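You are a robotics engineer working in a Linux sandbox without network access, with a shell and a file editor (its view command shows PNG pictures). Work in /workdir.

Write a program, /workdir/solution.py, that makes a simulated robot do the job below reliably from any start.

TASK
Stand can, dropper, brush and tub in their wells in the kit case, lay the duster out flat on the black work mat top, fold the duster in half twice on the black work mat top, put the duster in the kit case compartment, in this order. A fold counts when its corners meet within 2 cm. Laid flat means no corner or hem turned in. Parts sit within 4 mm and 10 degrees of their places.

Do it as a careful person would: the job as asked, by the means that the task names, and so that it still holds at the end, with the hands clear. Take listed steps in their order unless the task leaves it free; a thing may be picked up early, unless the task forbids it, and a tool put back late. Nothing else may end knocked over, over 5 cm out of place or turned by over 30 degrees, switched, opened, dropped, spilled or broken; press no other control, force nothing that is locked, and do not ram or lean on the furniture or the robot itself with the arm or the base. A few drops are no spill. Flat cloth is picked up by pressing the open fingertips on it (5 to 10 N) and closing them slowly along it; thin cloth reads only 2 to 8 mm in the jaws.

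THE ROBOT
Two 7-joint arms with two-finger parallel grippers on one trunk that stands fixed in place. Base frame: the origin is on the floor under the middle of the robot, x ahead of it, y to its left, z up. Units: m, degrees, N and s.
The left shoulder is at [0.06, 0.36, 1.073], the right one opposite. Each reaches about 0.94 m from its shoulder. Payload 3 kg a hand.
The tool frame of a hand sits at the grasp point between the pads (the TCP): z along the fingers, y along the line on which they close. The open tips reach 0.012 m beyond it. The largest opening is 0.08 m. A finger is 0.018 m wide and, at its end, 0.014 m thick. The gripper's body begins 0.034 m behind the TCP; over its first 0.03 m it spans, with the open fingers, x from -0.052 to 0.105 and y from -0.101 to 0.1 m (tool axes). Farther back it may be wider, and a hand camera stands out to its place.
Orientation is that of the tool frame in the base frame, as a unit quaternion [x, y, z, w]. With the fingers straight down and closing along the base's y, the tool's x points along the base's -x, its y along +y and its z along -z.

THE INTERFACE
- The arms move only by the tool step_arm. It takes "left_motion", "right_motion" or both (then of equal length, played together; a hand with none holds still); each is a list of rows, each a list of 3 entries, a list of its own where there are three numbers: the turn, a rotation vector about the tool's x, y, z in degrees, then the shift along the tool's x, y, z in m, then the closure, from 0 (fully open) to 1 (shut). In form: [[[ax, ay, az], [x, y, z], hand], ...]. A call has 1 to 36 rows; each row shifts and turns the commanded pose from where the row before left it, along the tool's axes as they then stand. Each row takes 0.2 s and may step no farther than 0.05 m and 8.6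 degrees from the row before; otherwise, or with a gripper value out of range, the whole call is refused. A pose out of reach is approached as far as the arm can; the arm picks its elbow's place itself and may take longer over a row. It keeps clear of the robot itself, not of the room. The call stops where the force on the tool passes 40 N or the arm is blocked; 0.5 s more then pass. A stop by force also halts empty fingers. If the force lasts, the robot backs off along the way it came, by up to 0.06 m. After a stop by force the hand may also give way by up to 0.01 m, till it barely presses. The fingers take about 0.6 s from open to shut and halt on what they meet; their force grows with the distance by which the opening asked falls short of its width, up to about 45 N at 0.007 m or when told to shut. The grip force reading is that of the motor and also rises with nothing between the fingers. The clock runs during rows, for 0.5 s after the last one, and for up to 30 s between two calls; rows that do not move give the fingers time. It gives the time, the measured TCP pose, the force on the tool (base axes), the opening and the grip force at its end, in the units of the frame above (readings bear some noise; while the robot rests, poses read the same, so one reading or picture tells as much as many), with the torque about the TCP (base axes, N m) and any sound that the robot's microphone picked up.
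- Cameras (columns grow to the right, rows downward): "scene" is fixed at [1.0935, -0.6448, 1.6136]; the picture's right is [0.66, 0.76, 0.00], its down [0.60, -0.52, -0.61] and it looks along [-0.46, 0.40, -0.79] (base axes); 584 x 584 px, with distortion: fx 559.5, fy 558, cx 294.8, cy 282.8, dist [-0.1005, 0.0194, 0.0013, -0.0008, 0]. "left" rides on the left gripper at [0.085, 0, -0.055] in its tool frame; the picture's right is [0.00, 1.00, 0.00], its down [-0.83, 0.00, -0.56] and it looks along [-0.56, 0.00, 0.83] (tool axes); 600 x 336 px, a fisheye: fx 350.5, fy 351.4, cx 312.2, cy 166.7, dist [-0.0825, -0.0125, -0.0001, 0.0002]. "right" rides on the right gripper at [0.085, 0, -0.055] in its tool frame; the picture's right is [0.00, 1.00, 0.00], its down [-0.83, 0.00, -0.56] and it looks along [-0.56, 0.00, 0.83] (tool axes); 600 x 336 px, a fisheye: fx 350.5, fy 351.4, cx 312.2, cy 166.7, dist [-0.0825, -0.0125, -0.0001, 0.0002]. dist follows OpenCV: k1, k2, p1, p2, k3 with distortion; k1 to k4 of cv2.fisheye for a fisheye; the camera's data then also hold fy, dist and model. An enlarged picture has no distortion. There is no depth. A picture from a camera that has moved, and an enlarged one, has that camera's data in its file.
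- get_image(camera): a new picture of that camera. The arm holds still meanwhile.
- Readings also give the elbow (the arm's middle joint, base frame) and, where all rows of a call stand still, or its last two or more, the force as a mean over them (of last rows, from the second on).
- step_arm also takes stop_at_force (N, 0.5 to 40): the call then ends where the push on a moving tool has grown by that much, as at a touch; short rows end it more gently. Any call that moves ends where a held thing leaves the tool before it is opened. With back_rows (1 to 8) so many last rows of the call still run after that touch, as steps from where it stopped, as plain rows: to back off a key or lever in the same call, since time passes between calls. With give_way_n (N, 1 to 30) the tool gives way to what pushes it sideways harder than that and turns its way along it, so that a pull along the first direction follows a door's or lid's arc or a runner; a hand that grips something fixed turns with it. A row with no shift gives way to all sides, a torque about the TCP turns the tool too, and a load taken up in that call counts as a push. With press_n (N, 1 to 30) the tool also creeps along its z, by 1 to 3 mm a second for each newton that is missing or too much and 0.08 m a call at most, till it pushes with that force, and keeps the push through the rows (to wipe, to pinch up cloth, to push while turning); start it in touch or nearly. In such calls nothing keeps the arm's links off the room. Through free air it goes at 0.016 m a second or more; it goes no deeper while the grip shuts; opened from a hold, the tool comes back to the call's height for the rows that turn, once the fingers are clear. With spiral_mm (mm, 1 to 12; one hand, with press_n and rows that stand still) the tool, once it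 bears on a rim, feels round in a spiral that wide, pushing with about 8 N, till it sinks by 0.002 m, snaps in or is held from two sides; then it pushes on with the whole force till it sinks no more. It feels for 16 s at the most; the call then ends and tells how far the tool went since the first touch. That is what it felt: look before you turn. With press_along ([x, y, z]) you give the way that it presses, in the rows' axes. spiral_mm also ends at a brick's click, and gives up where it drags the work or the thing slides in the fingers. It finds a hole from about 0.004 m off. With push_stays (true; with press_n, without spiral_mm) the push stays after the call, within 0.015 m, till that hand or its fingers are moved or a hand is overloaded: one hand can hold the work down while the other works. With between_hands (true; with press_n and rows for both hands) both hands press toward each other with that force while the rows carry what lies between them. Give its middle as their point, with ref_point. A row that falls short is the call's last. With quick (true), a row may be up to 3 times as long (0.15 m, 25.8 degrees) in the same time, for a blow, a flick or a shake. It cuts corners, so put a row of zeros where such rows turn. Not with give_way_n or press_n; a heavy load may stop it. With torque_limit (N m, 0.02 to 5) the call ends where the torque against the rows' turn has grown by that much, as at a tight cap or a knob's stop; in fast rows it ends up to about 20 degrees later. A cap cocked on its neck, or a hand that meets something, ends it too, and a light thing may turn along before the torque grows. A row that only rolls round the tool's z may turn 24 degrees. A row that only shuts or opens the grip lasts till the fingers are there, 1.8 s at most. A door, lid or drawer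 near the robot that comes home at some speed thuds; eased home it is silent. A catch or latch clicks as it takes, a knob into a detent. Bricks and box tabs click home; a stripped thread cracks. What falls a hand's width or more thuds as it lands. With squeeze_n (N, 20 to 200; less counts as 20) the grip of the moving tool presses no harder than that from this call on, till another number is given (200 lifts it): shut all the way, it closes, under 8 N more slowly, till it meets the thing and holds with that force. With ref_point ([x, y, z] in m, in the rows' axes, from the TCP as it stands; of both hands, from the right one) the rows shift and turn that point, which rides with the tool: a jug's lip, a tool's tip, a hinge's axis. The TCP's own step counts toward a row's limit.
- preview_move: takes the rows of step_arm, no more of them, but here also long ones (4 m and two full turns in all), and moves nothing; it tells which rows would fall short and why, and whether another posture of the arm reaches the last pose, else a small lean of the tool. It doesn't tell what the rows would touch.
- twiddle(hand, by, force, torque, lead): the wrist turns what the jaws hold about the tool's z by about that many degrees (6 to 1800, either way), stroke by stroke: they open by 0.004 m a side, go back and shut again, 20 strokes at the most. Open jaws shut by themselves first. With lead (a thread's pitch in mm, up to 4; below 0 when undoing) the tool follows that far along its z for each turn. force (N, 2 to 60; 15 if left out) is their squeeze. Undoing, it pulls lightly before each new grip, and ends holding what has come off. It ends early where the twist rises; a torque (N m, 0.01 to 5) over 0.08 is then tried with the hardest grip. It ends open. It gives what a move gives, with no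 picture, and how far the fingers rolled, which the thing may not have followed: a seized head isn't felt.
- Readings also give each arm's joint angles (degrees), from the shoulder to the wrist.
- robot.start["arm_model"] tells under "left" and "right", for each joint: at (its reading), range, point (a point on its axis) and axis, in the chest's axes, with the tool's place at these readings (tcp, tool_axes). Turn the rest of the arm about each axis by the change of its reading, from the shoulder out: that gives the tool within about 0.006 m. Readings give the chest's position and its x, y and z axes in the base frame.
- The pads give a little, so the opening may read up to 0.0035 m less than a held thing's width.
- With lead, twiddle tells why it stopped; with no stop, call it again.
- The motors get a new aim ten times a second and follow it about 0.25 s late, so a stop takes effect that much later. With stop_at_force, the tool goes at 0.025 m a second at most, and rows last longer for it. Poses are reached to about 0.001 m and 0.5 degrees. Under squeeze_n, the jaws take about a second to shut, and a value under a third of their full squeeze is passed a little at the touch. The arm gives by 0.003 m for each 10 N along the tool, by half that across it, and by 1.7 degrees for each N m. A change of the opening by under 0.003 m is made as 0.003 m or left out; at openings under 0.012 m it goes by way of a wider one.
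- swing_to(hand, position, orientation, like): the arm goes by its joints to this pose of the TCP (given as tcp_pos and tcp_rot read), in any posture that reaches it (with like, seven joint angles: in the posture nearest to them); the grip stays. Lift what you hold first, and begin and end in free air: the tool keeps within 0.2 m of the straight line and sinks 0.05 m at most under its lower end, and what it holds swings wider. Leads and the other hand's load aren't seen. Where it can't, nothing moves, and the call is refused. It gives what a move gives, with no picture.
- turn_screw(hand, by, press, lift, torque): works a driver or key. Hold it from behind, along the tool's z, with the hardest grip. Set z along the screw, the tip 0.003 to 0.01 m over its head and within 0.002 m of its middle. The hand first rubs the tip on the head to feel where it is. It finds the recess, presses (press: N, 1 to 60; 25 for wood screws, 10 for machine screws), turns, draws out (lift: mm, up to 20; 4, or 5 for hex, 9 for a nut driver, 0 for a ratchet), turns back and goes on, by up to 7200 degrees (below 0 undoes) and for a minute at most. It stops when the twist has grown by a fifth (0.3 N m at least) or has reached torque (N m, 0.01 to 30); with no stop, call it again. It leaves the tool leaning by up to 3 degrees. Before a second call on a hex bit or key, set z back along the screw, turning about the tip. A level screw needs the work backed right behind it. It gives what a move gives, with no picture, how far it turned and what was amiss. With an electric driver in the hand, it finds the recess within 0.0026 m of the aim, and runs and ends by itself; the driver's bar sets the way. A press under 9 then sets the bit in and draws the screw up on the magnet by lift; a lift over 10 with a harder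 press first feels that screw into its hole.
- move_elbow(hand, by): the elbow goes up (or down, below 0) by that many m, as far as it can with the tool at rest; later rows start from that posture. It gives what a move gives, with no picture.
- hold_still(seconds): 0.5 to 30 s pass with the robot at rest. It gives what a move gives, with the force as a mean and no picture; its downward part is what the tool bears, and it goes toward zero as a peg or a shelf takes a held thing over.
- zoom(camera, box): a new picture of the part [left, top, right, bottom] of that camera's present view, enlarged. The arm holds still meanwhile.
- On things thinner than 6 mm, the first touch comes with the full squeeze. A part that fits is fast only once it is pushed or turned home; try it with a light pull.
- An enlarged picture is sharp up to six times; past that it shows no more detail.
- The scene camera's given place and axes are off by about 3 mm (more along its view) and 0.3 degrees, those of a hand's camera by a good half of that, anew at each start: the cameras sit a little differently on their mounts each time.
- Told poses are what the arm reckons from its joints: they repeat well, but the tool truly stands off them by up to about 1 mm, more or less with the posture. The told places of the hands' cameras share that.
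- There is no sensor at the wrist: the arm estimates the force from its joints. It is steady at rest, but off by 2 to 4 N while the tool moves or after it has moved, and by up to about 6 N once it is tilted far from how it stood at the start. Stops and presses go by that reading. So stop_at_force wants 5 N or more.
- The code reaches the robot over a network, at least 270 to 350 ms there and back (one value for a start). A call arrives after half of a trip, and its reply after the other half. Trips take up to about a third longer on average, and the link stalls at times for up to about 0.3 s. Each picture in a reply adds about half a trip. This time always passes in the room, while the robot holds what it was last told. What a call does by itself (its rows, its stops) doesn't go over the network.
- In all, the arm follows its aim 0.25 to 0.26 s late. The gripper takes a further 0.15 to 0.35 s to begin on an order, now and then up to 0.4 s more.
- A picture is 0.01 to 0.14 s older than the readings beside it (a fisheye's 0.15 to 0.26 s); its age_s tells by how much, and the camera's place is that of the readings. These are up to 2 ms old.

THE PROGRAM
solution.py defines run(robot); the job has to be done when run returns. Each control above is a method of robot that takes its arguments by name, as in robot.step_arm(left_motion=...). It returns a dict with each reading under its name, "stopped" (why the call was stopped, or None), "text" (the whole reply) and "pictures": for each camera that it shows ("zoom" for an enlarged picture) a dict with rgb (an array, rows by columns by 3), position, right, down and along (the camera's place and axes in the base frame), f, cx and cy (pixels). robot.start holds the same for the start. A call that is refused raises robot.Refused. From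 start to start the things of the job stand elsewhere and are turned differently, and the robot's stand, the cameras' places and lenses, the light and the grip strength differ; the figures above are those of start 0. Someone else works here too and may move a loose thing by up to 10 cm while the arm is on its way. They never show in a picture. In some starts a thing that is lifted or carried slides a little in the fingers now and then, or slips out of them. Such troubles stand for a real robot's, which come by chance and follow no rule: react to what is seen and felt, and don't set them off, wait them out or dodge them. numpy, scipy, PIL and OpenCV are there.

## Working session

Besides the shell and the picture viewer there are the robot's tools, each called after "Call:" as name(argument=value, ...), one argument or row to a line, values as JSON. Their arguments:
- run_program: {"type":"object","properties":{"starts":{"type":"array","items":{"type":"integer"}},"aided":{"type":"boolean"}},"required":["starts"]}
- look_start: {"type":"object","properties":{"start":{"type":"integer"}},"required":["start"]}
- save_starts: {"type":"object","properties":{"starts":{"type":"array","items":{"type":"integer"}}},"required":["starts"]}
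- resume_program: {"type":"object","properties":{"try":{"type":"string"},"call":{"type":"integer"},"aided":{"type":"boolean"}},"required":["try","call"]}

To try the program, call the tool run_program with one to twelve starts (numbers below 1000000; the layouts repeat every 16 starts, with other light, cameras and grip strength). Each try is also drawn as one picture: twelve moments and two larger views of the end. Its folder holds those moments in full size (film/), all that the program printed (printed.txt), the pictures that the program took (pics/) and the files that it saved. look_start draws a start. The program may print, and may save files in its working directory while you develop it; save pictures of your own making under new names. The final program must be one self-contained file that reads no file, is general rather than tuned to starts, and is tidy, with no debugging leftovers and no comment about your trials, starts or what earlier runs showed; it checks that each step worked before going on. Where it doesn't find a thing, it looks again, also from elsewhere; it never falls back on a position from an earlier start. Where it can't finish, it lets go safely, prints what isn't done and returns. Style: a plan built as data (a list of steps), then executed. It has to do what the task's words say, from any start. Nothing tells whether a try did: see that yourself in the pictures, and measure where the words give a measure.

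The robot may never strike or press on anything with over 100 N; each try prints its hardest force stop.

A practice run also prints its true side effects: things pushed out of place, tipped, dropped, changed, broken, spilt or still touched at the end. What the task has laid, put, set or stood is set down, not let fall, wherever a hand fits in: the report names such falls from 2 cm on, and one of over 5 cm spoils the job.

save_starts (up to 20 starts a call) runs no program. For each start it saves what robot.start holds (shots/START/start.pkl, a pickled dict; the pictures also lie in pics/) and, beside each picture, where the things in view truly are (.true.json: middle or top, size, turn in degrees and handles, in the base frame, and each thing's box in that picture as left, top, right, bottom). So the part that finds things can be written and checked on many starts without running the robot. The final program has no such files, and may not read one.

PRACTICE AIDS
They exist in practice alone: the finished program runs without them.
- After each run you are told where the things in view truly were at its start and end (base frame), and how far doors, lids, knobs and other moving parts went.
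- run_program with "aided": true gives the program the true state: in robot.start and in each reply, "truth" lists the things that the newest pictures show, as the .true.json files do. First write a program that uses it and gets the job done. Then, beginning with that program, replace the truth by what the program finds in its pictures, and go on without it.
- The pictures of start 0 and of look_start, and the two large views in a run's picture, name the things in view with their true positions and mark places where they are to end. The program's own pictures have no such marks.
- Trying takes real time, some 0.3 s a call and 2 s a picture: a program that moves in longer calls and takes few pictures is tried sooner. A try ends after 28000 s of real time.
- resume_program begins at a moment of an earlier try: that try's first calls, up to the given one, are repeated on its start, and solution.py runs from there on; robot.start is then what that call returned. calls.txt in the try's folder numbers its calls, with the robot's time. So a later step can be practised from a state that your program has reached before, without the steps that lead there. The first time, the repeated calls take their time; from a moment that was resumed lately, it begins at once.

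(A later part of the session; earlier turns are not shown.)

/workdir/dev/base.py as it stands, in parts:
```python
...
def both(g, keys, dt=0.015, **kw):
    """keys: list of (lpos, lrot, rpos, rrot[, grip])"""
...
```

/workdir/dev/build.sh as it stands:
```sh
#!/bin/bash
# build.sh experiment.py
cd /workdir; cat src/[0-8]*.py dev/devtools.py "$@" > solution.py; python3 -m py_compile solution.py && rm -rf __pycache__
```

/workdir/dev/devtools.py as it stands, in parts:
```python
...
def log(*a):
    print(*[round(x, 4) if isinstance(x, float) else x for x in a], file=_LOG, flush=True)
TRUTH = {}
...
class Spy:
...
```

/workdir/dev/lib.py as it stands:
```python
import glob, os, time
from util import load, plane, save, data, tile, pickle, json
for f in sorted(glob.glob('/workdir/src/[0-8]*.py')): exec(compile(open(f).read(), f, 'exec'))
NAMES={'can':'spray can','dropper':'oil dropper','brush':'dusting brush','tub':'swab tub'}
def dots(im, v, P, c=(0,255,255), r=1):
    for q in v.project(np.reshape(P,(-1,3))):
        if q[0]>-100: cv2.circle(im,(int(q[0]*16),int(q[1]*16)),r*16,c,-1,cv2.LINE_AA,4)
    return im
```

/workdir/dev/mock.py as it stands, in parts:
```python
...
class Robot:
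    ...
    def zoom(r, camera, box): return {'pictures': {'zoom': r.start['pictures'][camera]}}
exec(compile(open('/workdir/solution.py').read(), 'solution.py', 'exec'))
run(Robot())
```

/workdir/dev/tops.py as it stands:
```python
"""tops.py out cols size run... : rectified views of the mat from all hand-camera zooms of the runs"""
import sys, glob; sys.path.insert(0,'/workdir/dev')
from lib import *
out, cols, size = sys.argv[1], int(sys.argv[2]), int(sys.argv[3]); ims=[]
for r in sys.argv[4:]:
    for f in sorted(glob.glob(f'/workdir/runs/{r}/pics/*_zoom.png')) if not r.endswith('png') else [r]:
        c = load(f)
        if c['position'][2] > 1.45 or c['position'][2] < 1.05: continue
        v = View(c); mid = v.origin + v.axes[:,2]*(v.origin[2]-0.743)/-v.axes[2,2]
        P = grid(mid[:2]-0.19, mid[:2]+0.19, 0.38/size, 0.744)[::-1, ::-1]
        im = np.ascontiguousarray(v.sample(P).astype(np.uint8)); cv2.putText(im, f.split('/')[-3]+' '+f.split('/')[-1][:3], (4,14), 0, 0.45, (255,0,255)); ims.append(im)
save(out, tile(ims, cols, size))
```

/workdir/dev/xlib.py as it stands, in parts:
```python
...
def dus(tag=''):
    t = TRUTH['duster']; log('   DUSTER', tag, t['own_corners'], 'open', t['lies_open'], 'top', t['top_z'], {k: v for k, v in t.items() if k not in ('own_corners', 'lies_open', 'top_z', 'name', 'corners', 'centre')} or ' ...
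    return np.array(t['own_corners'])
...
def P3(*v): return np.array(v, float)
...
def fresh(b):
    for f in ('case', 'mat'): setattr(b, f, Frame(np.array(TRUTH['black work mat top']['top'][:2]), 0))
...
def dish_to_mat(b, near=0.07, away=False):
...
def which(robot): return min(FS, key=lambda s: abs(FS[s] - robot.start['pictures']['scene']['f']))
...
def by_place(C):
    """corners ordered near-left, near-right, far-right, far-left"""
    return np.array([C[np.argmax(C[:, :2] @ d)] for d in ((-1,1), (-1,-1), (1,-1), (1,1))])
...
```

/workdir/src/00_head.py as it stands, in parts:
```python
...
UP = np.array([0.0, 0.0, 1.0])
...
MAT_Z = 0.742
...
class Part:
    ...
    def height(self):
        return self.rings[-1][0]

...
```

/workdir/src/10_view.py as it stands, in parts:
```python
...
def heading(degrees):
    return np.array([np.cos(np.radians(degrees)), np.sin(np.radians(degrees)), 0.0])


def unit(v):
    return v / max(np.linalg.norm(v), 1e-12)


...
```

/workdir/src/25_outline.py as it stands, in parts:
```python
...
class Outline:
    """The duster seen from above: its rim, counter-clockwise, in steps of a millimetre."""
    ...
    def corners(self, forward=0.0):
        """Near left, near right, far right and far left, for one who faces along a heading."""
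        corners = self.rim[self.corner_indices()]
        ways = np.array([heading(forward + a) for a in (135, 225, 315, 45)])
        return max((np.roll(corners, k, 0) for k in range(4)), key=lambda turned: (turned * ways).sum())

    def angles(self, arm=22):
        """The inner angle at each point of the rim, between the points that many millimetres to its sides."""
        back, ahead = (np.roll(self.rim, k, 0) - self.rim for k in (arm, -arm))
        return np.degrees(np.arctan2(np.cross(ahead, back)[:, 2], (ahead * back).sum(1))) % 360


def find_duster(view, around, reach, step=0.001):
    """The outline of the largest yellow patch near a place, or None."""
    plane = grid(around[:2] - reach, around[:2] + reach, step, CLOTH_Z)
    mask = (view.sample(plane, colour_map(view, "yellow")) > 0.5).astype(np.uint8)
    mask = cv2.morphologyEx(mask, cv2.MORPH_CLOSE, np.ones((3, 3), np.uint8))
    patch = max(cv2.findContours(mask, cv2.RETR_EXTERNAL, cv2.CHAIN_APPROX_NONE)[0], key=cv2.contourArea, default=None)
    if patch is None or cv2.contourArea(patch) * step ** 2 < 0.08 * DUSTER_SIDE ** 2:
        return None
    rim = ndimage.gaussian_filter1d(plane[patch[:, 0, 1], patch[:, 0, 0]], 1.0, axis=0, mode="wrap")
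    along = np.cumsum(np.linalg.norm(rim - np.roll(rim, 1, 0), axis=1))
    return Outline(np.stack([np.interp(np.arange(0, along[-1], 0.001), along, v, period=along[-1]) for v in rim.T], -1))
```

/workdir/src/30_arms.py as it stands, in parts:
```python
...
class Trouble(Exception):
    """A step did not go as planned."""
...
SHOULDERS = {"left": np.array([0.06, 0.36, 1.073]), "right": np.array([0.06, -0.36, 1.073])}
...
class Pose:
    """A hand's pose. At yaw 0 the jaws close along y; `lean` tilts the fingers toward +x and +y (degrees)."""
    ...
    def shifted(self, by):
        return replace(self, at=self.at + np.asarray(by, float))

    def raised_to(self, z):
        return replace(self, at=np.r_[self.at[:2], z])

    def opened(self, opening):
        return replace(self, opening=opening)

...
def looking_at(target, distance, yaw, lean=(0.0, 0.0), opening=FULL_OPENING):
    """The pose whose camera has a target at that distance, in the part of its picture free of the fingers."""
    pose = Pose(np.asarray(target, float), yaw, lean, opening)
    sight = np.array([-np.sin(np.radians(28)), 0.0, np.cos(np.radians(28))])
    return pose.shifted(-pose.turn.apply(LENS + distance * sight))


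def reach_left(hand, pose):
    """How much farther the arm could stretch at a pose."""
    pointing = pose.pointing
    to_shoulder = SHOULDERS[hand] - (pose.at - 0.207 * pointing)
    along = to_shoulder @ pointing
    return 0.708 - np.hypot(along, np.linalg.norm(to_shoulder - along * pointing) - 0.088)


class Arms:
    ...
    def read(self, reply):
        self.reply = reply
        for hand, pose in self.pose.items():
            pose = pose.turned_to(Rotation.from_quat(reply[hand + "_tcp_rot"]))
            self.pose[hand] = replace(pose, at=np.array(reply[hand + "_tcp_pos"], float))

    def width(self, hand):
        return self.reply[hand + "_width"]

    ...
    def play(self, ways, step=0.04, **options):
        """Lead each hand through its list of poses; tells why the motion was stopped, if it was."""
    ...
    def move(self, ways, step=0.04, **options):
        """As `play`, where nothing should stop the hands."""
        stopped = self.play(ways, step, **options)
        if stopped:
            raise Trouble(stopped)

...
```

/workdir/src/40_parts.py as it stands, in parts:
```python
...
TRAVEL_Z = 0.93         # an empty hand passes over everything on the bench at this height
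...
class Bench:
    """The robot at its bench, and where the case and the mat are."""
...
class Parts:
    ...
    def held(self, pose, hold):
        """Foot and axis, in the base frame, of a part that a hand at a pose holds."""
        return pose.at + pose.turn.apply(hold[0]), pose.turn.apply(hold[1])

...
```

View /tmp/a.png

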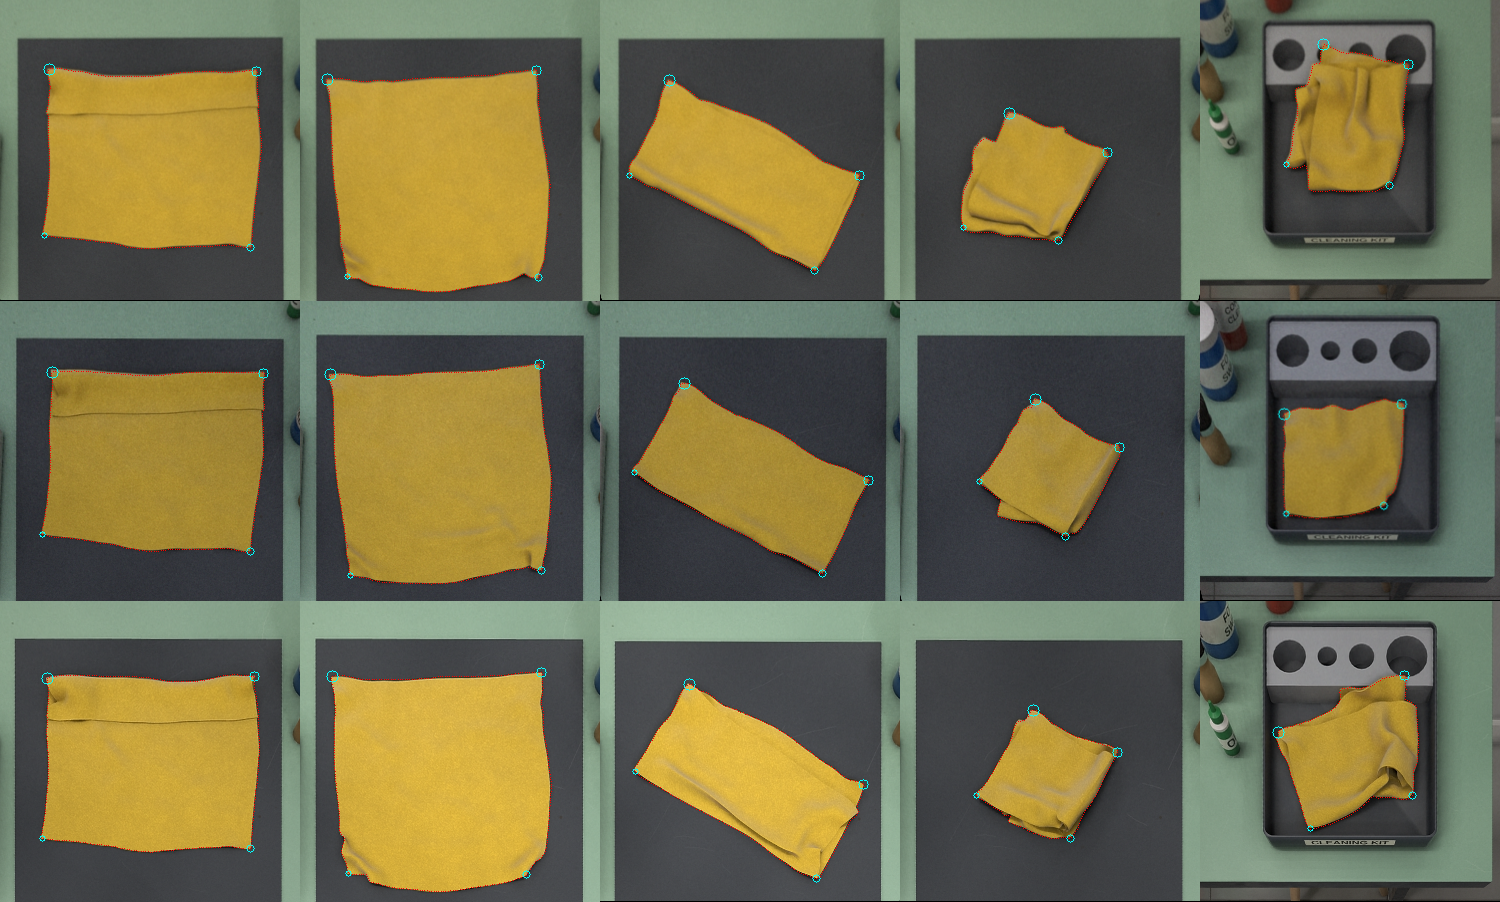

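```bash
cd /workdir; cat > src/50_cloth.py <<'EOF'


# ---------------------------------------------------------------- handling cloth

GAP = 0.04              # the width of cloth that a pinch gathers
YAWS = {"left": (-250, 90), "right": (-130, 200)}
WAITING = {"left": Pose(np.array([0.55, 0.20, 0.98]), -90.0, opening=GAP),
           "right": Pose(np.array([0.55, -0.40, 0.98]), 90.0, opening=GAP)}


def bearing(v):
    return np.degrees(np.arctan2(v[1], v[0]))


def in_reach(hand, pose):
    """The pose leaned away from the shoulder, about its fingertips, till the arm reaches it."""
    tips = pose.at + 0.012 * pose.pointing
    away = unit((tips - SHOULDERS[hand])[:2])
    for extra in range(0, 80, 2):
        leaned = replace(pose, lean=np.add(pose.lean[:2], extra * away))
        leaned = replace(leaned, at=tips - 0.012 * leaned.pointing)
        if reach_left(hand, leaned) >= 0.012:
            break
    return leaned


def nip(hand, point, across, yaw, gap=GAP, lean=(0.0, 0.0), floor=CLOTH_Z):
    """The pose with the open fingertips on the cloth round a point, closing along a heading, at about that yaw."""
    yaw = min((y for y in across + 90 + 180 * np.arange(-4, 4) if YAWS[hand][0] < y < YAWS[hand][1]),
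              key=lambda y: abs(y - yaw))
    pose = Pose(np.r_[point[:2], floor], yaw, lean, gap)
    pose = in_reach(hand, pose.shifted(-0.012 * pose.pointing))
    return pose.shifted((0.0005 + 0.009 * abs(pose.turn.as_matrix()[2, 0])) * UP)


class Hands:
    """Pinches, drapes and lets go of cloth with one hand or both."""

    def __init__(self, arms):
        self.arms = arms
        self.held = {}          # the pose at which each hand pinched

    def go(self, poses, step=0.025, **options):
        """Lead the hands through a list of {hand: pose}."""
        self.arms.move({hand: [in_reach(hand, at[hand]) for at in poses] for hand in poses[0]}, step, **options)

    def hover(self, nips, height):
        """Bring the open hands over their nips, from their own sides."""
        now = self.arms.pose
        apart = {hand: 0.04 * unit(pose.at - np.mean([other.at for other in nips.values()], 0)) for hand, pose in nips.items()}
        self.go([{hand: now[hand].raised_to(max(now[hand].at[2], TRAVEL_Z)) for hand in nips},
                 {hand: pose.raised_to(TRAVEL_Z).shifted(apart[hand]) for hand, pose in nips.items()},
                 {hand: pose.shifted(height * UP) for hand, pose in nips.items()}], step=0.045)

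    def pinch(self, nips, inward=None):
        """Press the fingertips on the cloth and close them slowly; with `inward`, only the outer finger slides."""
        arms = self.arms
        arms.move({hand: [pose.shifted(rise * UP) for rise in (0.04, 0.012, 0)] for hand, pose in nips.items()})
        ways, rows = {}, 4 + max(int((pose.opening - 0.008) / 0.0045) for pose in nips.values())
        for hand in nips:
            pose = arms.pose[hand]
            openings = [*np.linspace(pose.opening, 0.008, int((pose.opening - 0.008) / 0.0045) + 1), 0, 0]
            slide = inward[hand] if inward else np.zeros(3)
            ways[hand] = [pose.opened(w).shifted(slide * (pose.opening - w) / 2)
                          for w in [pose.opening] * (rows + 2 - len(openings)) + openings]
        arms.play(ways, press_n=7, press_along=pose.turn.inv().apply(-UP).tolist())
        self.held = {hand: arms.pose[hand] for hand in nips}
        self.check_hold()

    def check_hold(self):
        for hand in self.held:
            if self.arms.width(hand) < 0.0008:
                raise Trouble(f"the duster is not in the {hand} hand")

    def middle(self):
        return np.mean([pose.at for pose in self.held.values()], 0)

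    def placed(self, point, z, turn=0.0, lean=np.zeros(3)):
        """The holding hands, as far apart as they pinched, with their middle at a point and a height."""
        about = Rotation.from_euler("z", turn, degrees=True)
        return {hand: Pose(np.r_[point[:2], z] + about.apply((pose.at - self.middle()) * [1, 1, 0]), pose.yaw + turn,
                           (about.apply([*pose.lean[:2], 0]) + lean)[:2]) for hand, pose in self.held.items()}

    def hang(self, length):
        """Lift what is pinched till it hangs free; returns that height."""
        start = self.middle()
        self.go([self.placed(start, start[2] + rise) for rise in (0.04, length + 0.03)])
        self.check_hold()
        return start[2] + length + 0.03

    def drape(self, length, end, toward, turn=0.0, trail=0.0, step=0.018):
        """Lay hanging cloth down, from its lower end on, along a direction; the hands stop at a point."""
        high, lean = self.hang(length), -trail * toward
        self.go([self.placed(end - toward * (length + 0.03), high, turn, lean)])
        self.go([self.placed(end - toward * (left * length + slack), end[2] + up * length, turn, lean)
                 for left, slack, up in ((1, 0.02, 1), (0.62, 0.012, 0.7), (0.27, 0.012, 0.37), (0, 0.008, 0.08), (0, 0, 0))], step)
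        self.check_hold()

    def release(self, outward, opening):
        """Open, with only the outer fingers moving, and rise."""
        ways = {}
        for hand in self.held:
            pose = self.arms.pose[hand]
            way = [pose.opened(opening * k / 4).shifted(outward[hand] * opening * k / 8) for k in (1, 2, 3, 4, 4, 4)]
            ways[hand] = way + [way[-1].shifted(rise * UP) for rise in (0.025, 0.1)]
        self.held = {}
        self.arms.play(ways)
EOF
cat > dev/x_r1.py <<'EOF'
def look(b, tag):
    P = np.r_[b.mat.origin, MAT_Z]; arms = b.arms
    arms.play({'left': [arms.pose['left'].raised_to(max(0.9, arms.pose['left'].at[2])), WAITING['left']], 'right': [arms.pose['right'].raised_to(max(0.9, arms.pose['right'].at[2])), looking_at(P - [0.04,0,0], 0.5, 0, opening=GAP)]}, step=0.048)
    o = find_duster(b.eyes.zoom('right', P, 0.2), P, 0.22); dus(tag); return o
def near_pinch(H, o, gap, lap):
    C = o.corners(); a = bearing(C[0]-C[1]); inward = {'left': heading(a-135), 'right': heading(a-45)}
    N = {h: nip(h, c + inward[h]*(lap+gap/2), bearing(inward[h]), y, gap) for h, c, y in (('left', C[0], -135), ('right', C[1], 135))}
    H.hover(N, 0.06); H.pinch(N, inward); return 90 - a, (gap+lap)*0.707
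def away(b, H, o):
    turn, e = near_pinch(H, o, 0.04, 0.01); x0 = b.mat.origin[0]-0.168; y = b.mat.origin[1]
    H.hang(0.262-e)
    H.go([H.placed(P3(x0+x, y), z, turn, P3(p,0,0)) for x, z, p in ((0.01,1.01,0),(0.02,0.975,0),(0.11,0.90,10),(0.19,0.84,20),(0.24,0.795,25))])
    H.release({h: np.zeros(3) for h in H.held}, 0.04)
def toward(b, H, o, V):
    gap, lap = V.get('gap', 0.04), V.get('lap', 0.01)
    turn, e = near_pinch(H, o, gap, lap); end = P3(b.mat.origin[0]-0.168+0.025+e, b.mat.origin[1]+0.005, V['z'])
    out = {'left': heading(135), 'right': heading(-135)}
    H.held = {h: p.shifted(unit(p.at - H.middle())*V.get('wide', 0.002)) for h, p in H.held.items()}
    H.drape(0.262-e, end, heading(180), turn, V.get('trail', 0), 0.022)
    A = b.arms
    if V['kind'] == 'press':
        A.play({h: [A.pose[h].shifted(-out[h]*V['back']).raised_to(0.757)] for h in out}, step=0.005)
        A.play({h: [A.pose[h].opened(w).shifted(out[h]*w/2) for w in [0]*3 + list(np.arange(0.008, gap+V['back']+0.0041, 0.005))] for h in out}, press_n=V['f'])
        H.held = {}; A.play({h: [A.pose[h].shifted(UP*z) for z in (0.02, 0.1)] for h in out})
    else:
        H.release({h: out[h]*V.get('out', 1) for h in out}, V.get('open', gap))
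VAR = [dict(kind='press', z=0.768, back=0.008, f=3), dict(kind='air', z=0.785), dict(kind='air', z=0.785, trail=15), dict(kind='air', z=0.775, gap=0.03, lap=0.008)]
def run(robot):
    b = Bench(Spy(robot)); H = Hands(b.arms)
    try:
        fresh(b); dish_to_mat(b, away=True); k0 = [4,8,20,24].index(which(robot))
        for k in range(4):
            if k: away(b, H, o)
            o = look(b, 'away'); V = VAR[(k+k0) % 4]
            toward(b, H, o, V); o = look(b, 'flat')
            C = by_place(np.array(TRUTH['duster']['own_corners'])); Q = o.corners(); ci = [np.argmin(np.linalg.norm(o.rim-c,axis=1)) for c in Q]
            print((k+k0) % 4, round(o.share,3), (np.linalg.norm(C-np.roll(C,-1,0),axis=1)*1000).round(), (np.linalg.norm(C-Q,axis=1)*1000).round()[:2], o.angles()[ci].round()[:2], TRUTH['duster']['top_z'])
    except Exception as e:
        log(traceback.format_exc()); print('FAIL', repr(e))
EOF
bash dev/build.sh dev/xlib.py dev/x_r1.py; python3 dev/mock.py 4 2>&1 | tail -5; tail -5 /tmp/log.txt | cut -c1-200
```

```text
FAIL AttributeError("'NoneType' object has no attribute 'corners'")
  File "solution.py", line 1408, in run
  File "solution.py", line 1389, in toward
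  File "solution.py", line 1379, in near_pinch
AttributeError: 'NoneType' object has no attribute 'corners'
```

```bash
cd /workdir; python3 - <<'EOF'
s=open('dev/mock.py').read()
s=s.replace("run(Robot())","""def find_duster(view, around, reach, step=0.001):
    C = np.array([[-1,1],[-1,-1],[1,-1],[1,1],[-1,1]])*0.132 + around[:2]
    return Outline(np.concatenate([np.linspace([*a, CLOTH_Z], [*b, CLOTH_Z], 264, endpoint=False) for a, b in zip(C, C[1:])]))
run(Robot())""")
open('dev/mock.py','w').write(s)
EOF
python3 dev/mock.py 4 2>&1 | tail -5; tail -5 /tmp/log.txt | cut -c1-200
```

```text
0 1.0 [184. 210. 180. 192.] [253. 337.] [90. 90.] 0.79
1 1.0 [184. 210. 180. 192.] [253. 337.] [90. 90.] 0.79
2 1.0 [184. 210. 180. 192.] [253. 337.] [90. 90.] 0.79
3 1.0 [184. 210. 180. 192.] [253. 337.] [90. 90.] 0.79
#72 t=0.0 real=1 l19,r19   | l [0.6139, -0.0329, 0.775] F[0.0, 0.0, 0.0] w0.003 g0.0 | r [0.6139, -0.2471, 0.775] F[0.0, 0.0, 0.0] w0.003 g0.0
#73 t=0.0 real=1 l9,r9   | l [0.6033, -0.0223, 0.875] F[0.0, 0.0, 0.0] w0.03 g0.0 | r [0.6033, -0.2577, 0.875] F[0.0, 0.0, 0.0] w0.03 g0.0
#74 t=0.0 real=1 l20,r20   | l [0.55, 0.2, 0.98] F[0.0, 0.0, 0.0] w0.04 g0.0 | r [0.5403, -0.145, 1.1285] F[0.0, 0.0, 0.0] w0.04 g0.0
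#75 zoom camera=right,box=[176, 17, 446, 287]
   DUSTER flat [[0.592, 0.24, 0.746], [0.564, 0.058, 0.745], [0.774, 0.051, 0.745], [0.784, 0.231, 0.745]] open 0.54 top 0.79 {'box': [226, 381, 371, 507]}
```

Call:
run_program(
  starts=[4,8,20,24],
  aided=true,
)

```text
start 4: the program ran to its end; ended at 81 s after 28 calls; force stops 0; side effects: ck duster is still touched; picture: runs/025_start4/film.png
truly, at the start (base frame, m): spray can middle [0.896, -0.428, 0.794], turned 105.0 degrees; oil dropper middle [0.709, -0.367, 0.777], turned 77.0 degrees; dusting brush middle [0.78, -0.343, 0.785], turned 126.0 degrees; swab tub middle [0.847, -0.353, 0.779], turned 93.0 degrees; duster middle [0.672, 0.145, 0.756], its own corners [[0.592, 0.24, 0.746], [0.564, 0.058, 0.745], [0.774, 0.051, 0.745], [0.784, 0.231, 0.745]], 54% lying open; black work mat top top [0.73, -0.145, 0.742], turned -90.0 degrees; kit case compartment top [0.675, -0.517, 0.744], turned -90.0 degrees; kit case middle [0.71, -0.517, 0.757], turned -90.0 degrees; rag dish middle [0.674, 0.145, 0.751], turned -92.0 degrees; new battery middle [0.62, 0.288, 0.771], turned -82.0 degrees; thick lens middle [0.718, 0.36, 0.85], turned -90.0 degrees; reflector cup middle [0.718, 0.36, 0.833], turned -90.0 degrees; lantern head middle [0.718, 0.36, 0.825], turned -90.0 degrees; light puck middle [0.718, 0.36, 0.826], turned -90.0 degrees
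truly, at the end (base frame, m): spray can middle [0.896, -0.428, 0.794], turned 105.0 degrees; oil dropper middle [0.709, -0.367, 0.777], turned 77.0 degrees; dusting brush middle [0.78, -0.343, 0.785], turned 126.0 degrees; swab tub middle [0.847, -0.353, 0.779], turned 93.0 degrees; duster middle [0.629, -0.083, 0.851], its own corners [[0.701, -0.072, 0.798], [0.723, -0.127, 0.743], [0.541, -0.056, 0.799], [0.613, -0.063, 0.986]], 24% lying open; black work mat top top [0.73, -0.145, 0.742], turned -90.0 degrees; kit case compartment top [0.675, -0.517, 0.744], turned -90.0 degrees; rag dish middle [0.674, 0.145, 0.751], turned -92.0 degrees; kit case middle [0.71, -0.517, 0.757], turned -90.0 degrees; new battery middle [0.62, 0.288, 0.771], turned -82.0 degrees
0 0.995 [251. 260. 267. 258.] [3. 4.] [ 96. 125.] 0.756
FAIL Trouble('the duster is not in the right hand')

start 8: the program ran to its end; ended at 41 s after 16 calls; force stops 0; side effects: ck duster is still touched; picture: runs/025_start8/film.png
truly, at the start (base frame, m): spray can middle [0.843, -0.365, 0.794], turned -91.0 degrees; oil dropper middle [0.934, -0.328, 0.777], turned 92.0 degrees; dusting brush middle [0.694, -0.348, 0.785], turned 26.0 degrees; swab tub middle [0.785, -0.347, 0.779], turned -89.0 degrees; duster middle [0.676, 0.14, 0.756], its own corners [[0.595, 0.234, 0.746], [0.568, 0.053, 0.745], [0.778, 0.045, 0.745], [0.787, 0.226, 0.745]], 54% lying open; black work mat top top [0.73, -0.145, 0.742], turned -90.0 degrees; kit case compartment top [0.675, -0.517, 0.744], turned -90.0 degrees; rag dish middle [0.678, 0.139, 0.751], turned -92.0 degrees; new battery middle [0.62, 0.288, 0.771], turned -82.0 degrees; thick lens middle [0.718, 0.36, 0.85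], turned -90.0 degrees; lantern head middle [0.718, 0.36, 0.825], turned -90.0 degrees; lantern body middle [0.718, 0.36, 0.769], turned -90.0 degrees
truly, at the end (base frame, m): spray can middle [0.843, -0.365, 0.794], turned -91.0 degrees; oil dropper middle [0.934, -0.328, 0.777], turned 92.0 degrees; dusting brush middle [0.694, -0.348, 0.785], turned 26.0 degrees; swab tub middle [0.785, -0.347, 0.779], turned -89.0 degrees; duster middle [0.759, -0.15, 0.746], its own corners [[0.8, -0.022, 0.746], [0.802, -0.287, 0.744], [0.661, -0.246, 0.742], [0.676, -0.037, 0.742]], 74% lying open; black work mat top top [0.73, -0.145, 0.742], turned -90.0 degrees; kit case compartment top [0.675, -0.517, 0.744], turned -90.0 degrees; rag dish middle [0.678, 0.139, 0.751], turned -92.0 degrees; kit case middle [0.71, -0.517, 0.757], turned -90.0 degrees; new battery middle [0.62, 0.288, 0.771], turned -82.0 degrees; scrap tray middle [0.862, 0.26, 0.755], turned -90.0 degrees; lantern body middle [0.718, 0.36, 0.769], turned -90.0 degrees; lantern head middle [0.718, 0.36, 0.825], turned -90.0 degrees; reflector cup middle [0.718, 0.36, 0.833], turned -90.0 degrees; thick lens middle [0.718, 0.36, 0.85], turned -90.0 degrees
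FAIL Trouble('the duster is not in the right hand')

start 20: the program ran to its end; ended at 102 s after 33 calls; force stops 0; side effects: ck duster is still touched; picture: runs/025_start20/film.png
truly, at the start (base frame, m): spray can middle [0.896, -0.428, 0.794], turned 105.0 degrees; oil dropper middle [0.709, -0.367, 0.777], turned 77.0 degrees; dusting brush middle [0.78, -0.343, 0.785], turned 126.0 degrees; swab tub middle [0.847, -0.353, 0.779], turned 93.0 degrees; duster middle [0.672, 0.145, 0.756], its own corners [[0.592, 0.24, 0.746], [0.564, 0.058, 0.745], [0.774, 0.051, 0.745], [0.784, 0.231, 0.745]], 54% lying open; black work mat top top [0.73, -0.145, 0.742], turned -90.0 degrees; kit case compartment top [0.675, -0.517, 0.744], turned -90.0 degrees; rag dish middle [0.674, 0.145, 0.751], turned -92.0 degrees; new battery middle [0.62, 0.288, 0.771], turned -82.0 degrees; sponge middle [0.2, -0.67, 0.776]
truly, at the end (base frame, m): spray can middle [0.896, -0.428, 0.794], turned 105.0 degrees; oil dropper middle [0.709, -0.367, 0.777], turned 77.0 degrees; dusting brush middle [0.78, -0.343, 0.785], turned 126.0 degrees; swab tub middle [0.847, -0.353, 0.779], turned 93.0 degrees; duster middle [0.761, -0.141, 0.747], its own corners [[0.68, -0.015, 0.743], [0.663, -0.241, 0.742], [0.765, -0.252, 0.747], [0.812, -0.061, 0.744]], 64% lying open; black work mat top top [0.73, -0.145, 0.742], turned -90.0 degrees; kit case compartment top [0.675, -0.517, 0.744], turned -90.0 degrees; rag dish middle [0.674, 0.145, 0.751], turned -92.0 degrees; kit case middle [0.71, -0.517, 0.757], turned -90.0 degrees; new battery middle [0.62, 0.288, 0.771], turned -82.0 degrees; scrap tray middle [0.862, 0.26, 0.755], turned -90.0 degrees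; lantern body middle [0.718, 0.36, 0.769], turned -90.0 degrees; lantern head middle [0.718, 0.36, 0.825], turned -90.0 degrees; reflector cup middle [0.718, 0.36, 0.833], turned -90.0 degrees; thick lens middle [0.718, 0.36, 0.85], turned -90.0 degrees
2 0.912 [215. 231. 265. 228.] [35. 11.] [124. 105.] 0.774
FAIL Trouble('the duster is not in the left hand')

start 24: the program ran to its end; ended at 52 s after 17 calls; force stops 0; side effects: ck duster is still touched; picture: runs/025_start24/film.png
truly, at the start (base frame, m): spray can middle [0.843, -0.365, 0.794], turned -91.0 degrees; oil dropper middle [0.934, -0.328, 0.777], turned 92.0 degrees; dusting brush middle [0.694, -0.348, 0.785], turned 26.0 degrees; swab tub middle [0.785, -0.347, 0.779], turned -89.0 degrees; duster middle [0.676, 0.14, 0.756], its own corners [[0.595, 0.234, 0.746], [0.568, 0.053, 0.745], [0.778, 0.045, 0.745], [0.787, 0.226, 0.745]], 54% lying open; black work mat top top [0.73, -0.145, 0.742], turned -90.0 degrees; kit case compartment top [0.675, -0.517, 0.744], turned -90.0 degrees; rag dish middle [0.678, 0.139, 0.751], turned -92.0 degrees; thick lens middle [0.718, 0.36, 0.85], turned -90.0 degrees; reflector cup middle [0.718, 0.36, 0.833], turned -90.0 degrees; new battery middle [0.62, 0.288, 0.771], turned -82.0 degrees; lantern head middle [0.718, 0.36, 0.825], turned -90.0 degrees; kit case middle [0.71, -0.517, 0.757], turned -90.0 degrees; lantern body middle [0.718, 0.36, 0.769], turned -90.0 degrees; scrap tray middle [0.862, 0.26, 0.755], turned -90.0 degrees
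truly, at the end (base frame, m): spray can middle [0.843, -0.365, 0.794], turned -91.0 degrees; oil dropper middle [0.934, -0.328, 0.777], turned 92.0 degrees; dusting brush middle [0.694, -0.348, 0.785], turned 26.0 degrees; swab tub middle [0.785, -0.347, 0.779], turned -89.0 degrees; duster middle [0.728, -0.115, 0.764], its own corners [[0.745, 0.011, 0.772], [0.778, -0.246, 0.746], [0.603, -0.224, 0.748], [0.67, -0.03, 0.846]], 64% lying open; black work mat top top [0.73, -0.145, 0.742], turned -90.0 degrees; kit case compartment top [0.675, -0.517, 0.744], turned -90.0 degrees; rag dish middle [0.678, 0.139, 0.751], turned -92.0 degrees; kit case middle [0.71, -0.517, 0.757], turned -90.0 degrees; new battery middle [0.62, 0.288, 0.771], turned -82.0 degrees; scrap tray middle [0.862, 0.26, 0.755], turned -90.0 degrees; thick lens middle [0.718, 0.36, 0.85], turned -90.0 degrees; reflector cup middle [0.718, 0.36, 0.833], turned -90.0 degrees; lantern head middle [0.718, 0.36, 0.825], turned -90.0 degrees; lantern body middle [0.718, 0.36, 0.769], turned -90.0 degrees
FAIL Trouble('stopped in row 6 (right hand): the held thing left the tool; the commanded pose is now the measured one')
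```

```bash
cd /workdir; for s in 4 8 20 24; do echo == $s; grep -v zoom runs/025_start$s/log.txt | tail -n 12 | sed 's/real=[0-9]* //; s/press_along=\[[^]]*\]//' | cut -c1-230; done; echo; sed -n '/pass 2/,/flat/p' runs/019_start8/log.txt | sed 's/real=[0-9]* //; s/press_along=\[[^]]*\]//'| cut -c1-230; python3 dev/tops.py /tmp/t.png 5 300 025_start4 025_start8 025_start20 025_start24
```

```text
== 4
    if k: away(b, H, o)
          ~~~~^^^^^^^^^
  File "solution.py", line 1384, in away
    H.hang(0.262-e)
    ~~~~~~^^^^^^^^^
  File "solution.py", line 1164, in hang
    self.check_hold()
    ~~~~~~~~~~~~~~~^^
  File "solution.py", line 1149, in check_hold
    raise Trouble(f"the duster is not in the {hand} hand")
<run_path>.Trouble: the duster is not in the right hand

== 8
    turn, e = near_pinch(H, o, gap, lap); end = P3(b.mat.origin[0]-0.168+0.025+e, b.mat.origin[1]+0.005, V['z'])
              ~~~~~~~~~~^^^^^^^^^^^^^^^^
  File "solution.py", line 1381, in near_pinch
    H.hover(N, 0.06); H.pinch(N, inward); return 90 - a, (gap+lap)*0.707
                      ~~~~~~~^^^^^^^^^^^
  File "solution.py", line 1144, in pinch
    self.check_hold()
    ~~~~~~~~~~~~~~~^^
  File "solution.py", line 1149, in check_hold
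    raise Trouble(f"the duster is not in the {hand} hand")
<run_path>.Trouble: the duster is not in the right hand

== 20
    turn, e = near_pinch(H, o, gap, lap); end = P3(b.mat.origin[0]-0.168+0.025+e, b.mat.origin[1]+0.005, V['z'])
              ~~~~~~~~~~^^^^^^^^^^^^^^^^
  File "solution.py", line 1381, in near_pinch
    H.hover(N, 0.06); H.pinch(N, inward); return 90 - a, (gap+lap)*0.707
                      ~~~~~~~^^^^^^^^^^^
  File "solution.py", line 1144, in pinch
    self.check_hold()
    ~~~~~~~~~~~~~~~^^
  File "solution.py", line 1149, in check_hold
    raise Trouble(f"the duster is not in the {hand} hand")
<run_path>.Trouble: the duster is not in the left hand

== 24
    high, lean = self.hang(length), -trail * toward
                 ~~~~~~~~~^^^^^^^^
  File "solution.py", line 1163, in hang
    self.go([self.placed(start, start[2] + rise) for rise in (0.04, length + 0.03)])
    ~~~~~~~^^^^^^^^^^^^^^^^^^^^^^^^^^^^^^^^^^^^^^^^^^^^^^^^^^^^^^^^^^^^^^^^^^^^^^^^^
  File "solution.py", line 1121, in go
    self.arms.move({hand: [in_reach(hand, at[hand]) for at in poses] for hand in poses[0]}, step, **options)
    ~~~~~~~~~~~~~~^^^^^^^^^^^^^^^^^^^^^^^^^^^^^^^^^^^^^^^^^^^^^^^^^^^^^^^^^^^^^^^^^^^^^^^^^^^^^^^^^^^^^^^^^^
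  File "solution.py", line 605, in move
    raise Trouble(stopped)
<run_path>.Trouble: stopped in row 6 (right hand): the held thing left the tool; the commanded pose is now the measured one


===== pass 2
   DUSTER  [[0.799, -0.022, 0.747], [0.808, -0.289, 0.743], [0.629, -0.272, 0.743], [0.651, -0.008, 0.743]] open 0.81 top 0.762 
#12 t=34.8 l25,r25   | l [0.6714, -0.029, 0.7569] F[0.0, -0.5, 1.1] w0.04 g0.1 | r [0.6507, -0.2493, 0.7569] F[0.2, -0.4, 0.8] w0.04 g0.1
#13 t=38.3 l13,r13,press_n=7,   | l [0.6865, -0.0431, 0.7561] F[-1.6, 2.0, 5.7] w0.0025 g37.5 | r [0.6647, -0.2352, 0.7557] F[-0.5, -2.1, 6.4] w0.0018 g37.0
#14 t=43.1 l20,r20   | l [0.8715, -0.0369, 1.006] F[-0.4, -0.1, 0.9] w0.0025 g37.7 | r [0.8776, -0.2338, 1.0084] F[1.0, -1.0, 1.2] w0.0018 g36.8
   DUSTER hang [[0.92, 0.001, 0.781], [0.93, -0.266, 0.779], [0.88, -0.246, 0.993], [0.883, -0.04, 0.985]] open 0.22 top 1.007 
#15 t=47.9 l19,r19   | l [0.6224, -0.0385, 0.7574] F[-0.6, 0.2, 1.1] w0.0025 g37.3 | r [0.6227, -0.2312, 0.7591] F[0.3, -0.1, 2.0] w0.0018 g36.8
#16 t=51.2 l12,r12   | l [0.6075, -0.0224, 0.8573] F[-0.7, 1.4, -0.6] w0.0442 g0.1 | r [0.607, -0.2465, 0.8575] F[-0.1, 0.0, -1.1] w0.0437 g0.1
#17 t=56.0 l20,r20   | l [0.5504, 0.2002, 0.9809] F[0.4, -0.8, 2.0] w0.0312 g0.1 | r [0.5398, -0.145, 1.128] F[0.4, -0.4, 0.2] w0.0777 g0.2
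#18 zoom camera=right,box=[178, 17, 448, 287]
   DUSTER flat [[0.848, 0.008, 0.743], [0.862, -0.258, 0.743], [0.598, -0.259, 0.752], [0.595, -0.017, 0.743]] open 0.98 top 0.755 
```

View /tmp/t.png

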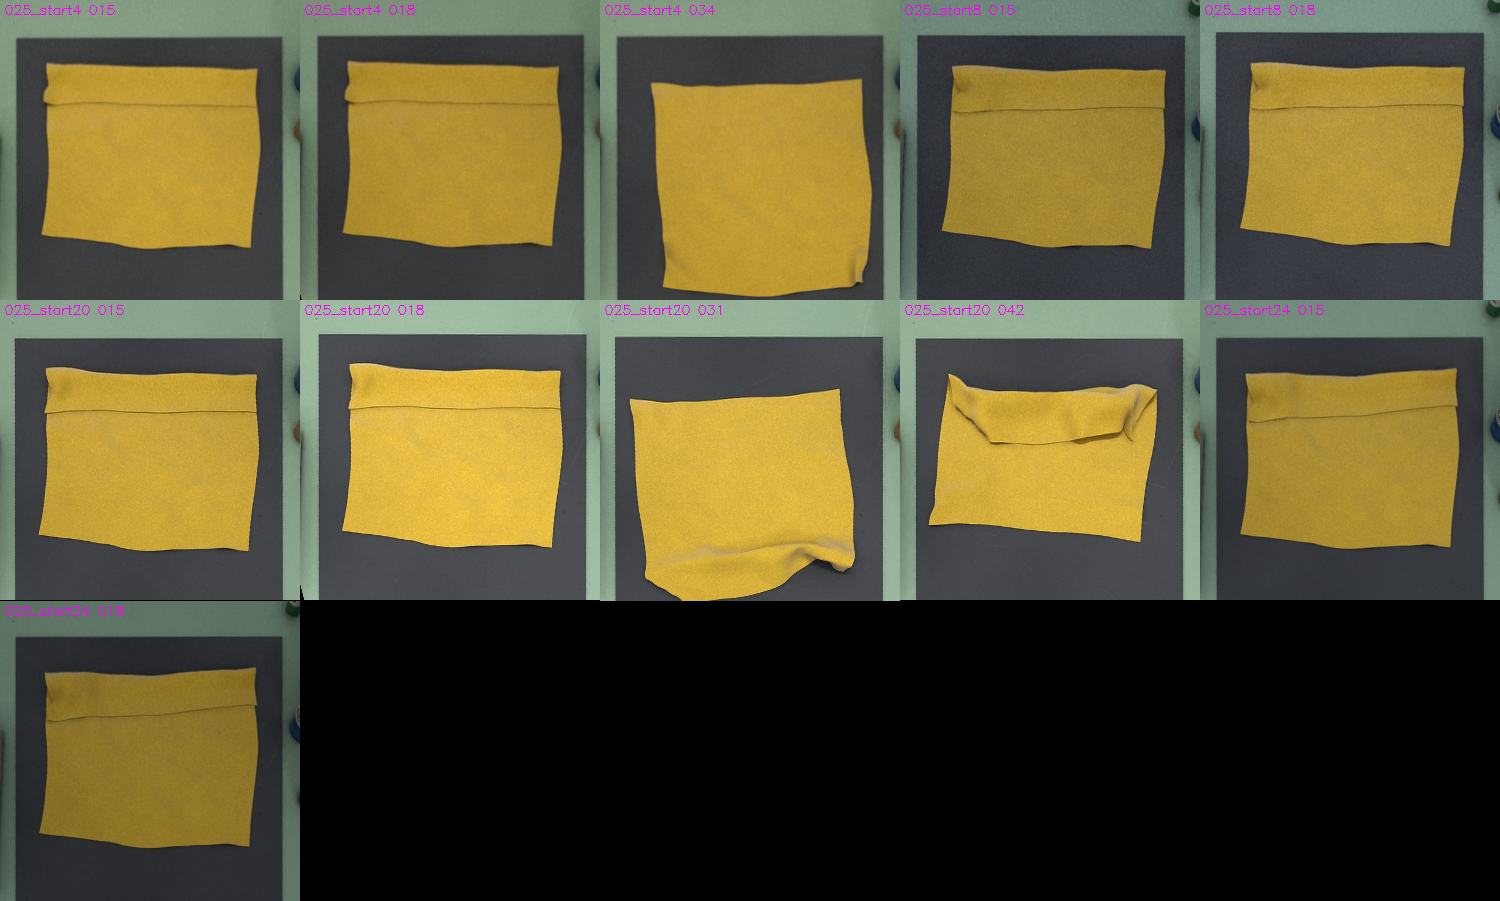

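```bash
cd /workdir; cat > dev/lg.sh <<'EOF'
#!/bin/bash
# lg.sh run from-pattern [n]
sed -n "/$2/,\$p" /workdir/runs/$1/log.txt | grep -E '^#|DUSTER|=====|TROUBLE|extra' | grep -v ' zoom \|get_image' | sed 's/real=[0-9]* //; s/,press_along=\[[^]]*\]//; s/; the commanded pose is now the measured one//; s/0\.\([0-9]\)/.\1/g; s/, /,/g' | cut -c1-${W:-200} | head -n ${3:-100}
EOF
chmod +x dev/lg.sh; for s in 4 8 20 24; do echo == $s; dev/lg.sh 025_start$s 'DUSTER away' | grep -B1 -A1 'press_n' | grep -v '^--'; done
```

```text
== 4
#15 t=4.7 l3,r3   | l [.6667,-.0314,.7564] F[.1,.1,1.1] w.0401 g.1 | r [.6521,-.2521,.7565] F[-.1,1.0,-.5] w.0401 g.1
#16 t=44.2 l13,r13,press_n=7   | l [.6802,-.0452,.7554] F[-.1,1.6,5.8] w.0026 g12.7 | r [.6679,-.2394,.7559] F[-1.3,-.9,6.1] w.0022 g17.6
#17 t=47.4 l11,r11   | l [.681,-.0428,1.0088] F[.6,-.7,.2] w.0026 g12.7 | r [.6672,-.2414,1.0097] F[1.5,.2,.1] w.0022 g16.9
#20 t=56.8 l3,r3   | l [.6298,-.0458,.7572] F[-.1,-.4,.3] w.0026 g13.1 | r [.6292,-.2337,.7572] F[.8,-.7,1.0] w.0022 g16.6
#21 t=6.0 l12,r12,press_n=3   | l [.6126,-.0288,.7568] F[-.2,-1.0,.6] w.048 g.0 | r [.6128,-.2502,.7567] F[.6,.3,2.4] w.0482 g.1
#22 t=61.6 l3,r3   | l [.6124,-.0284,.8557] F[.3,-.5,-.6] w.048 g.1 | r [.612,-.2508,.8549] F[.9,-.7,-1.4] w.0482 g.1
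#26 t=74.4 l3,r3   | l [.6008,-.056,.7571] F[-1.3,.1,.7] w.0391 g.1 | r [.6062,-.2643,.7566] F[1.3,-.1,-.9] w.0394 g.0
#27 t=77.8 l13,r13,press_n=7   | l [.6149,-.0701,.7551] F[-1.7,1.5,8.6] w.0029 g7.2 | r [.6208,-.2504,.7562] F[-.9,-1.9,7.8] w.0014 g2.0
#28 t=8.8 l11,r11   | l [.6161,-.0692,1.0089] F[-.2,1.0,-.4] w.0029 g6.4 | r [.6208,-.2508,1.0089] F[1.3,-.3,-.8] w.0007 g.0
== 8
#15 t=37.9 l3,r3   | l [.673,-.0308,.7577] F[-.8,.7,-1.1] w.04 g.1 | r [.6526,-.2512,.7566] F[.4,-1.6,.8] w.04 g.1
#16 t=41.3 l13,r13,press_n=7   | l [.6858,-.0465,.7561] F[-1.3,1.7,7.1] w.0027 g8.2 | r [.6689,-.2393,.7558] F[-.9,-2.9,8.6] w.0 g14.0
== 20
#15 t=41.2 l3,r3   | l [.6681,-.0284,.757] F[.3,1.1,.0] w.0401 g.2 | r [.6504,-.2501,.7572] F[2.0,.8,.4] w.04 g.1
#16 t=44.6 l13,r13,press_n=7   | l [.682,-.0436,.7557] F[-1.2,3.4,7.0] w.0023 g36.1 | r [.6667,-.2372,.7564] F[-.6,-2.7,7.4] w.0022 g28.8
#17 t=47.6 l11,r11   | l [.6829,-.0409,1.0082] F[-.1,.6,.5] w.0023 g36.1 | r [.6659,-.2396,1.0089] F[2.1,-2.0,.2] w.002 g28.7
#24 t=7.3 l3,r3   | l [.6133,-.0361,.7588] F[1.1,.4,.9] w.0403 g.0 | r [.6267,-.2504,.7578] F[2.2,-1.3,1.2] w.04 g.0
#25 t=73.7 l13,r13,press_n=7   | l [.6287,-.0487,.7564] F[-.1,3.2,5.8] w.0022 g37.5 | r [.6408,-.2361,.7564] F[1.5,-2.8,7.2] w.0023 g37.1
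#26 t=76.7 l11,r11   | l [.6278,-.0491,1.0094] F[.8,-.5,-.3] w.0022 g36.7 | r [.6423,-.2358,1.0094] F[2.7,-.3,.2] w.0023 g37.0
#32 t=98.3 l3,r3   | l [.6751,-.0097,.7579] F[.0,-.3,2.9] w.0292 g.1 | r [.6562,-.2426,.7585] F[1.8,-2.1,.0] w.0306 g.2
#33 t=101.6 l10,r10,press_n=7   | l [.6851,-.0201,.7558] F[-1.2,2.6,6.4] w.0 g16.7 | r [.6685,-.233,.7564] F[1.1,-.6,6.4] w.002 g37.2
== 24
#15 t=46.6 l3,r3   | l [.6631,-.0248,.7563] F[1.6,-.2,1.1] w.0295 g.1 | r [.6488,-.2554,.7568] F[1.3,-.4,2.0] w.03 g.0
#16 t=49.5 l10,r10,press_n=7   | l [.6728,-.0349,.7561] F[1.3,1.2,6.9] w.0024 g39.4 | r [.661,-.2461,.7564] F[-.1,-1.7,7.3] w.0025 g6.4
#17 t=51.5 l12,r12 STOP row 6 (right hand): the held thing left the tool  | l [.6728,-.0335,.866] F[-.7,.0,.7] w.0024 g38.8 | r [.6597,-.2473,.867] F[1.3,.9,2.6] w.0008 g.0
```

```bash
cd /workdir; for r in 012_start{5,8,11,13} 014_start{4,8,20,24} 015_start{4,8,20,24} 016_start{4,8,20,24} 019_start{4,8,20,24} 025_start{4,8,20,24}; do echo -n "$r: "; grep 'press_n=7' runs/$r/log.txt | grep -oE 'w[0-9.]+ g[0-9.]+' | sed 's/w0.0//; s/ g/@/' | tr '\n' ' '; echo; done; grep -n "press_n" runs/025_start4/calls.txt | cut -c1-1500 | sed -n 2p;  grep -n "press_n" runs/019_start4/calls.txt | cut -c1-1500 | sed -n 2p
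```

```text
012_start5: 041@9.5 024@19.2 @20.1 022@18.5 23@0.1 228@0.0 @18.2 08@0.1 
012_start8: 
012_start11: 
012_start13: 
014_start4: 079@17.0 024@12.9 026@9.8 024@23.6 019@12.5 024@17.7 046@19.3 
014_start8: 03@43.8 02@44.0 02@43.4 02@43.0 027@30.9 02@32.1 027@36.9 
014_start20: 032@31.5 022@37.1 027@34.4 022@36.7 014@1.9 022@36.4 025@36.4 
014_start24: 034@14.7 022@27.1 019@35.5 022@39.3 085@6.9 025@27.8 037@25.0 
015_start4: 077@16.5 024@14.2 024@17.3 @3.2 024@15.9 @18.9 @18.4 401@0.1 401@0.1 
015_start8: 035@17.9 022@35.6 02@43.6 @33.9 02@40.1 @34.0 @33.7 4@0.1 4@0.0 
015_start20: 031@37.2 022@30.5 022@37.4 @1.7 022@31.8 @29.2 @28.8 461@0.2 461@0.0 
015_start24: 037@15.8 022@30.4 022@32.6 @7.7 021@39.5 @29.1 @28.4 46@0.1 46@0.0 
016_start4: 079@17.0 024@12.9 026@17.9 @6.8 022@13.9 024@15.5 024@14.6 
016_start8: 032@16.1 02@36.0 027@7.4 02@38.4 01@41.9 02@29.2 
016_start20: 031@37.2 022@36.5 023@32.2 016@35.7 023@32.5 023@36.9 
016_start24: 034@14.1 022@31.2 022@34.0 @30.2 019@37.8 @29.7 @28.9 @9.4 @26.6 025@14.5 025@15.5 
019_start4: 077@16.5 024@14.2 029@16.6 024@14.7 086@21.3 024@13.6 082@16.1 106@22.8 017@10.5 
019_start8: 03@43.8 02@44.0 025@37.5 018@37.0 022@40.3 022@29.2 02@41.3 04@34.3 09@13.3 
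019_start20: 031@37.2 02@36.5 025@33.4 023@27.3 025@37.3 025@36.4 036@36.7 038@36.0 023@29.5 
019_start24: 034@14.1 022@31.2 025@32.6 022@29.2 089@0.3 061@0.2 
025_start4: 077@16.5 024@23.6 026@12.7 022@17.6 029@7.2 014@2.0 
025_start8: 03@43.8 022@32.4 027@8.2 @14.0 
025_start20: 032@15.5 022@29.4 023@36.1 022@28.8 022@37.5 023@37.1 @16.7 02@37.2 
025_start24: 034@14.1 022@31.2 024@39.4 025@6.4 
```

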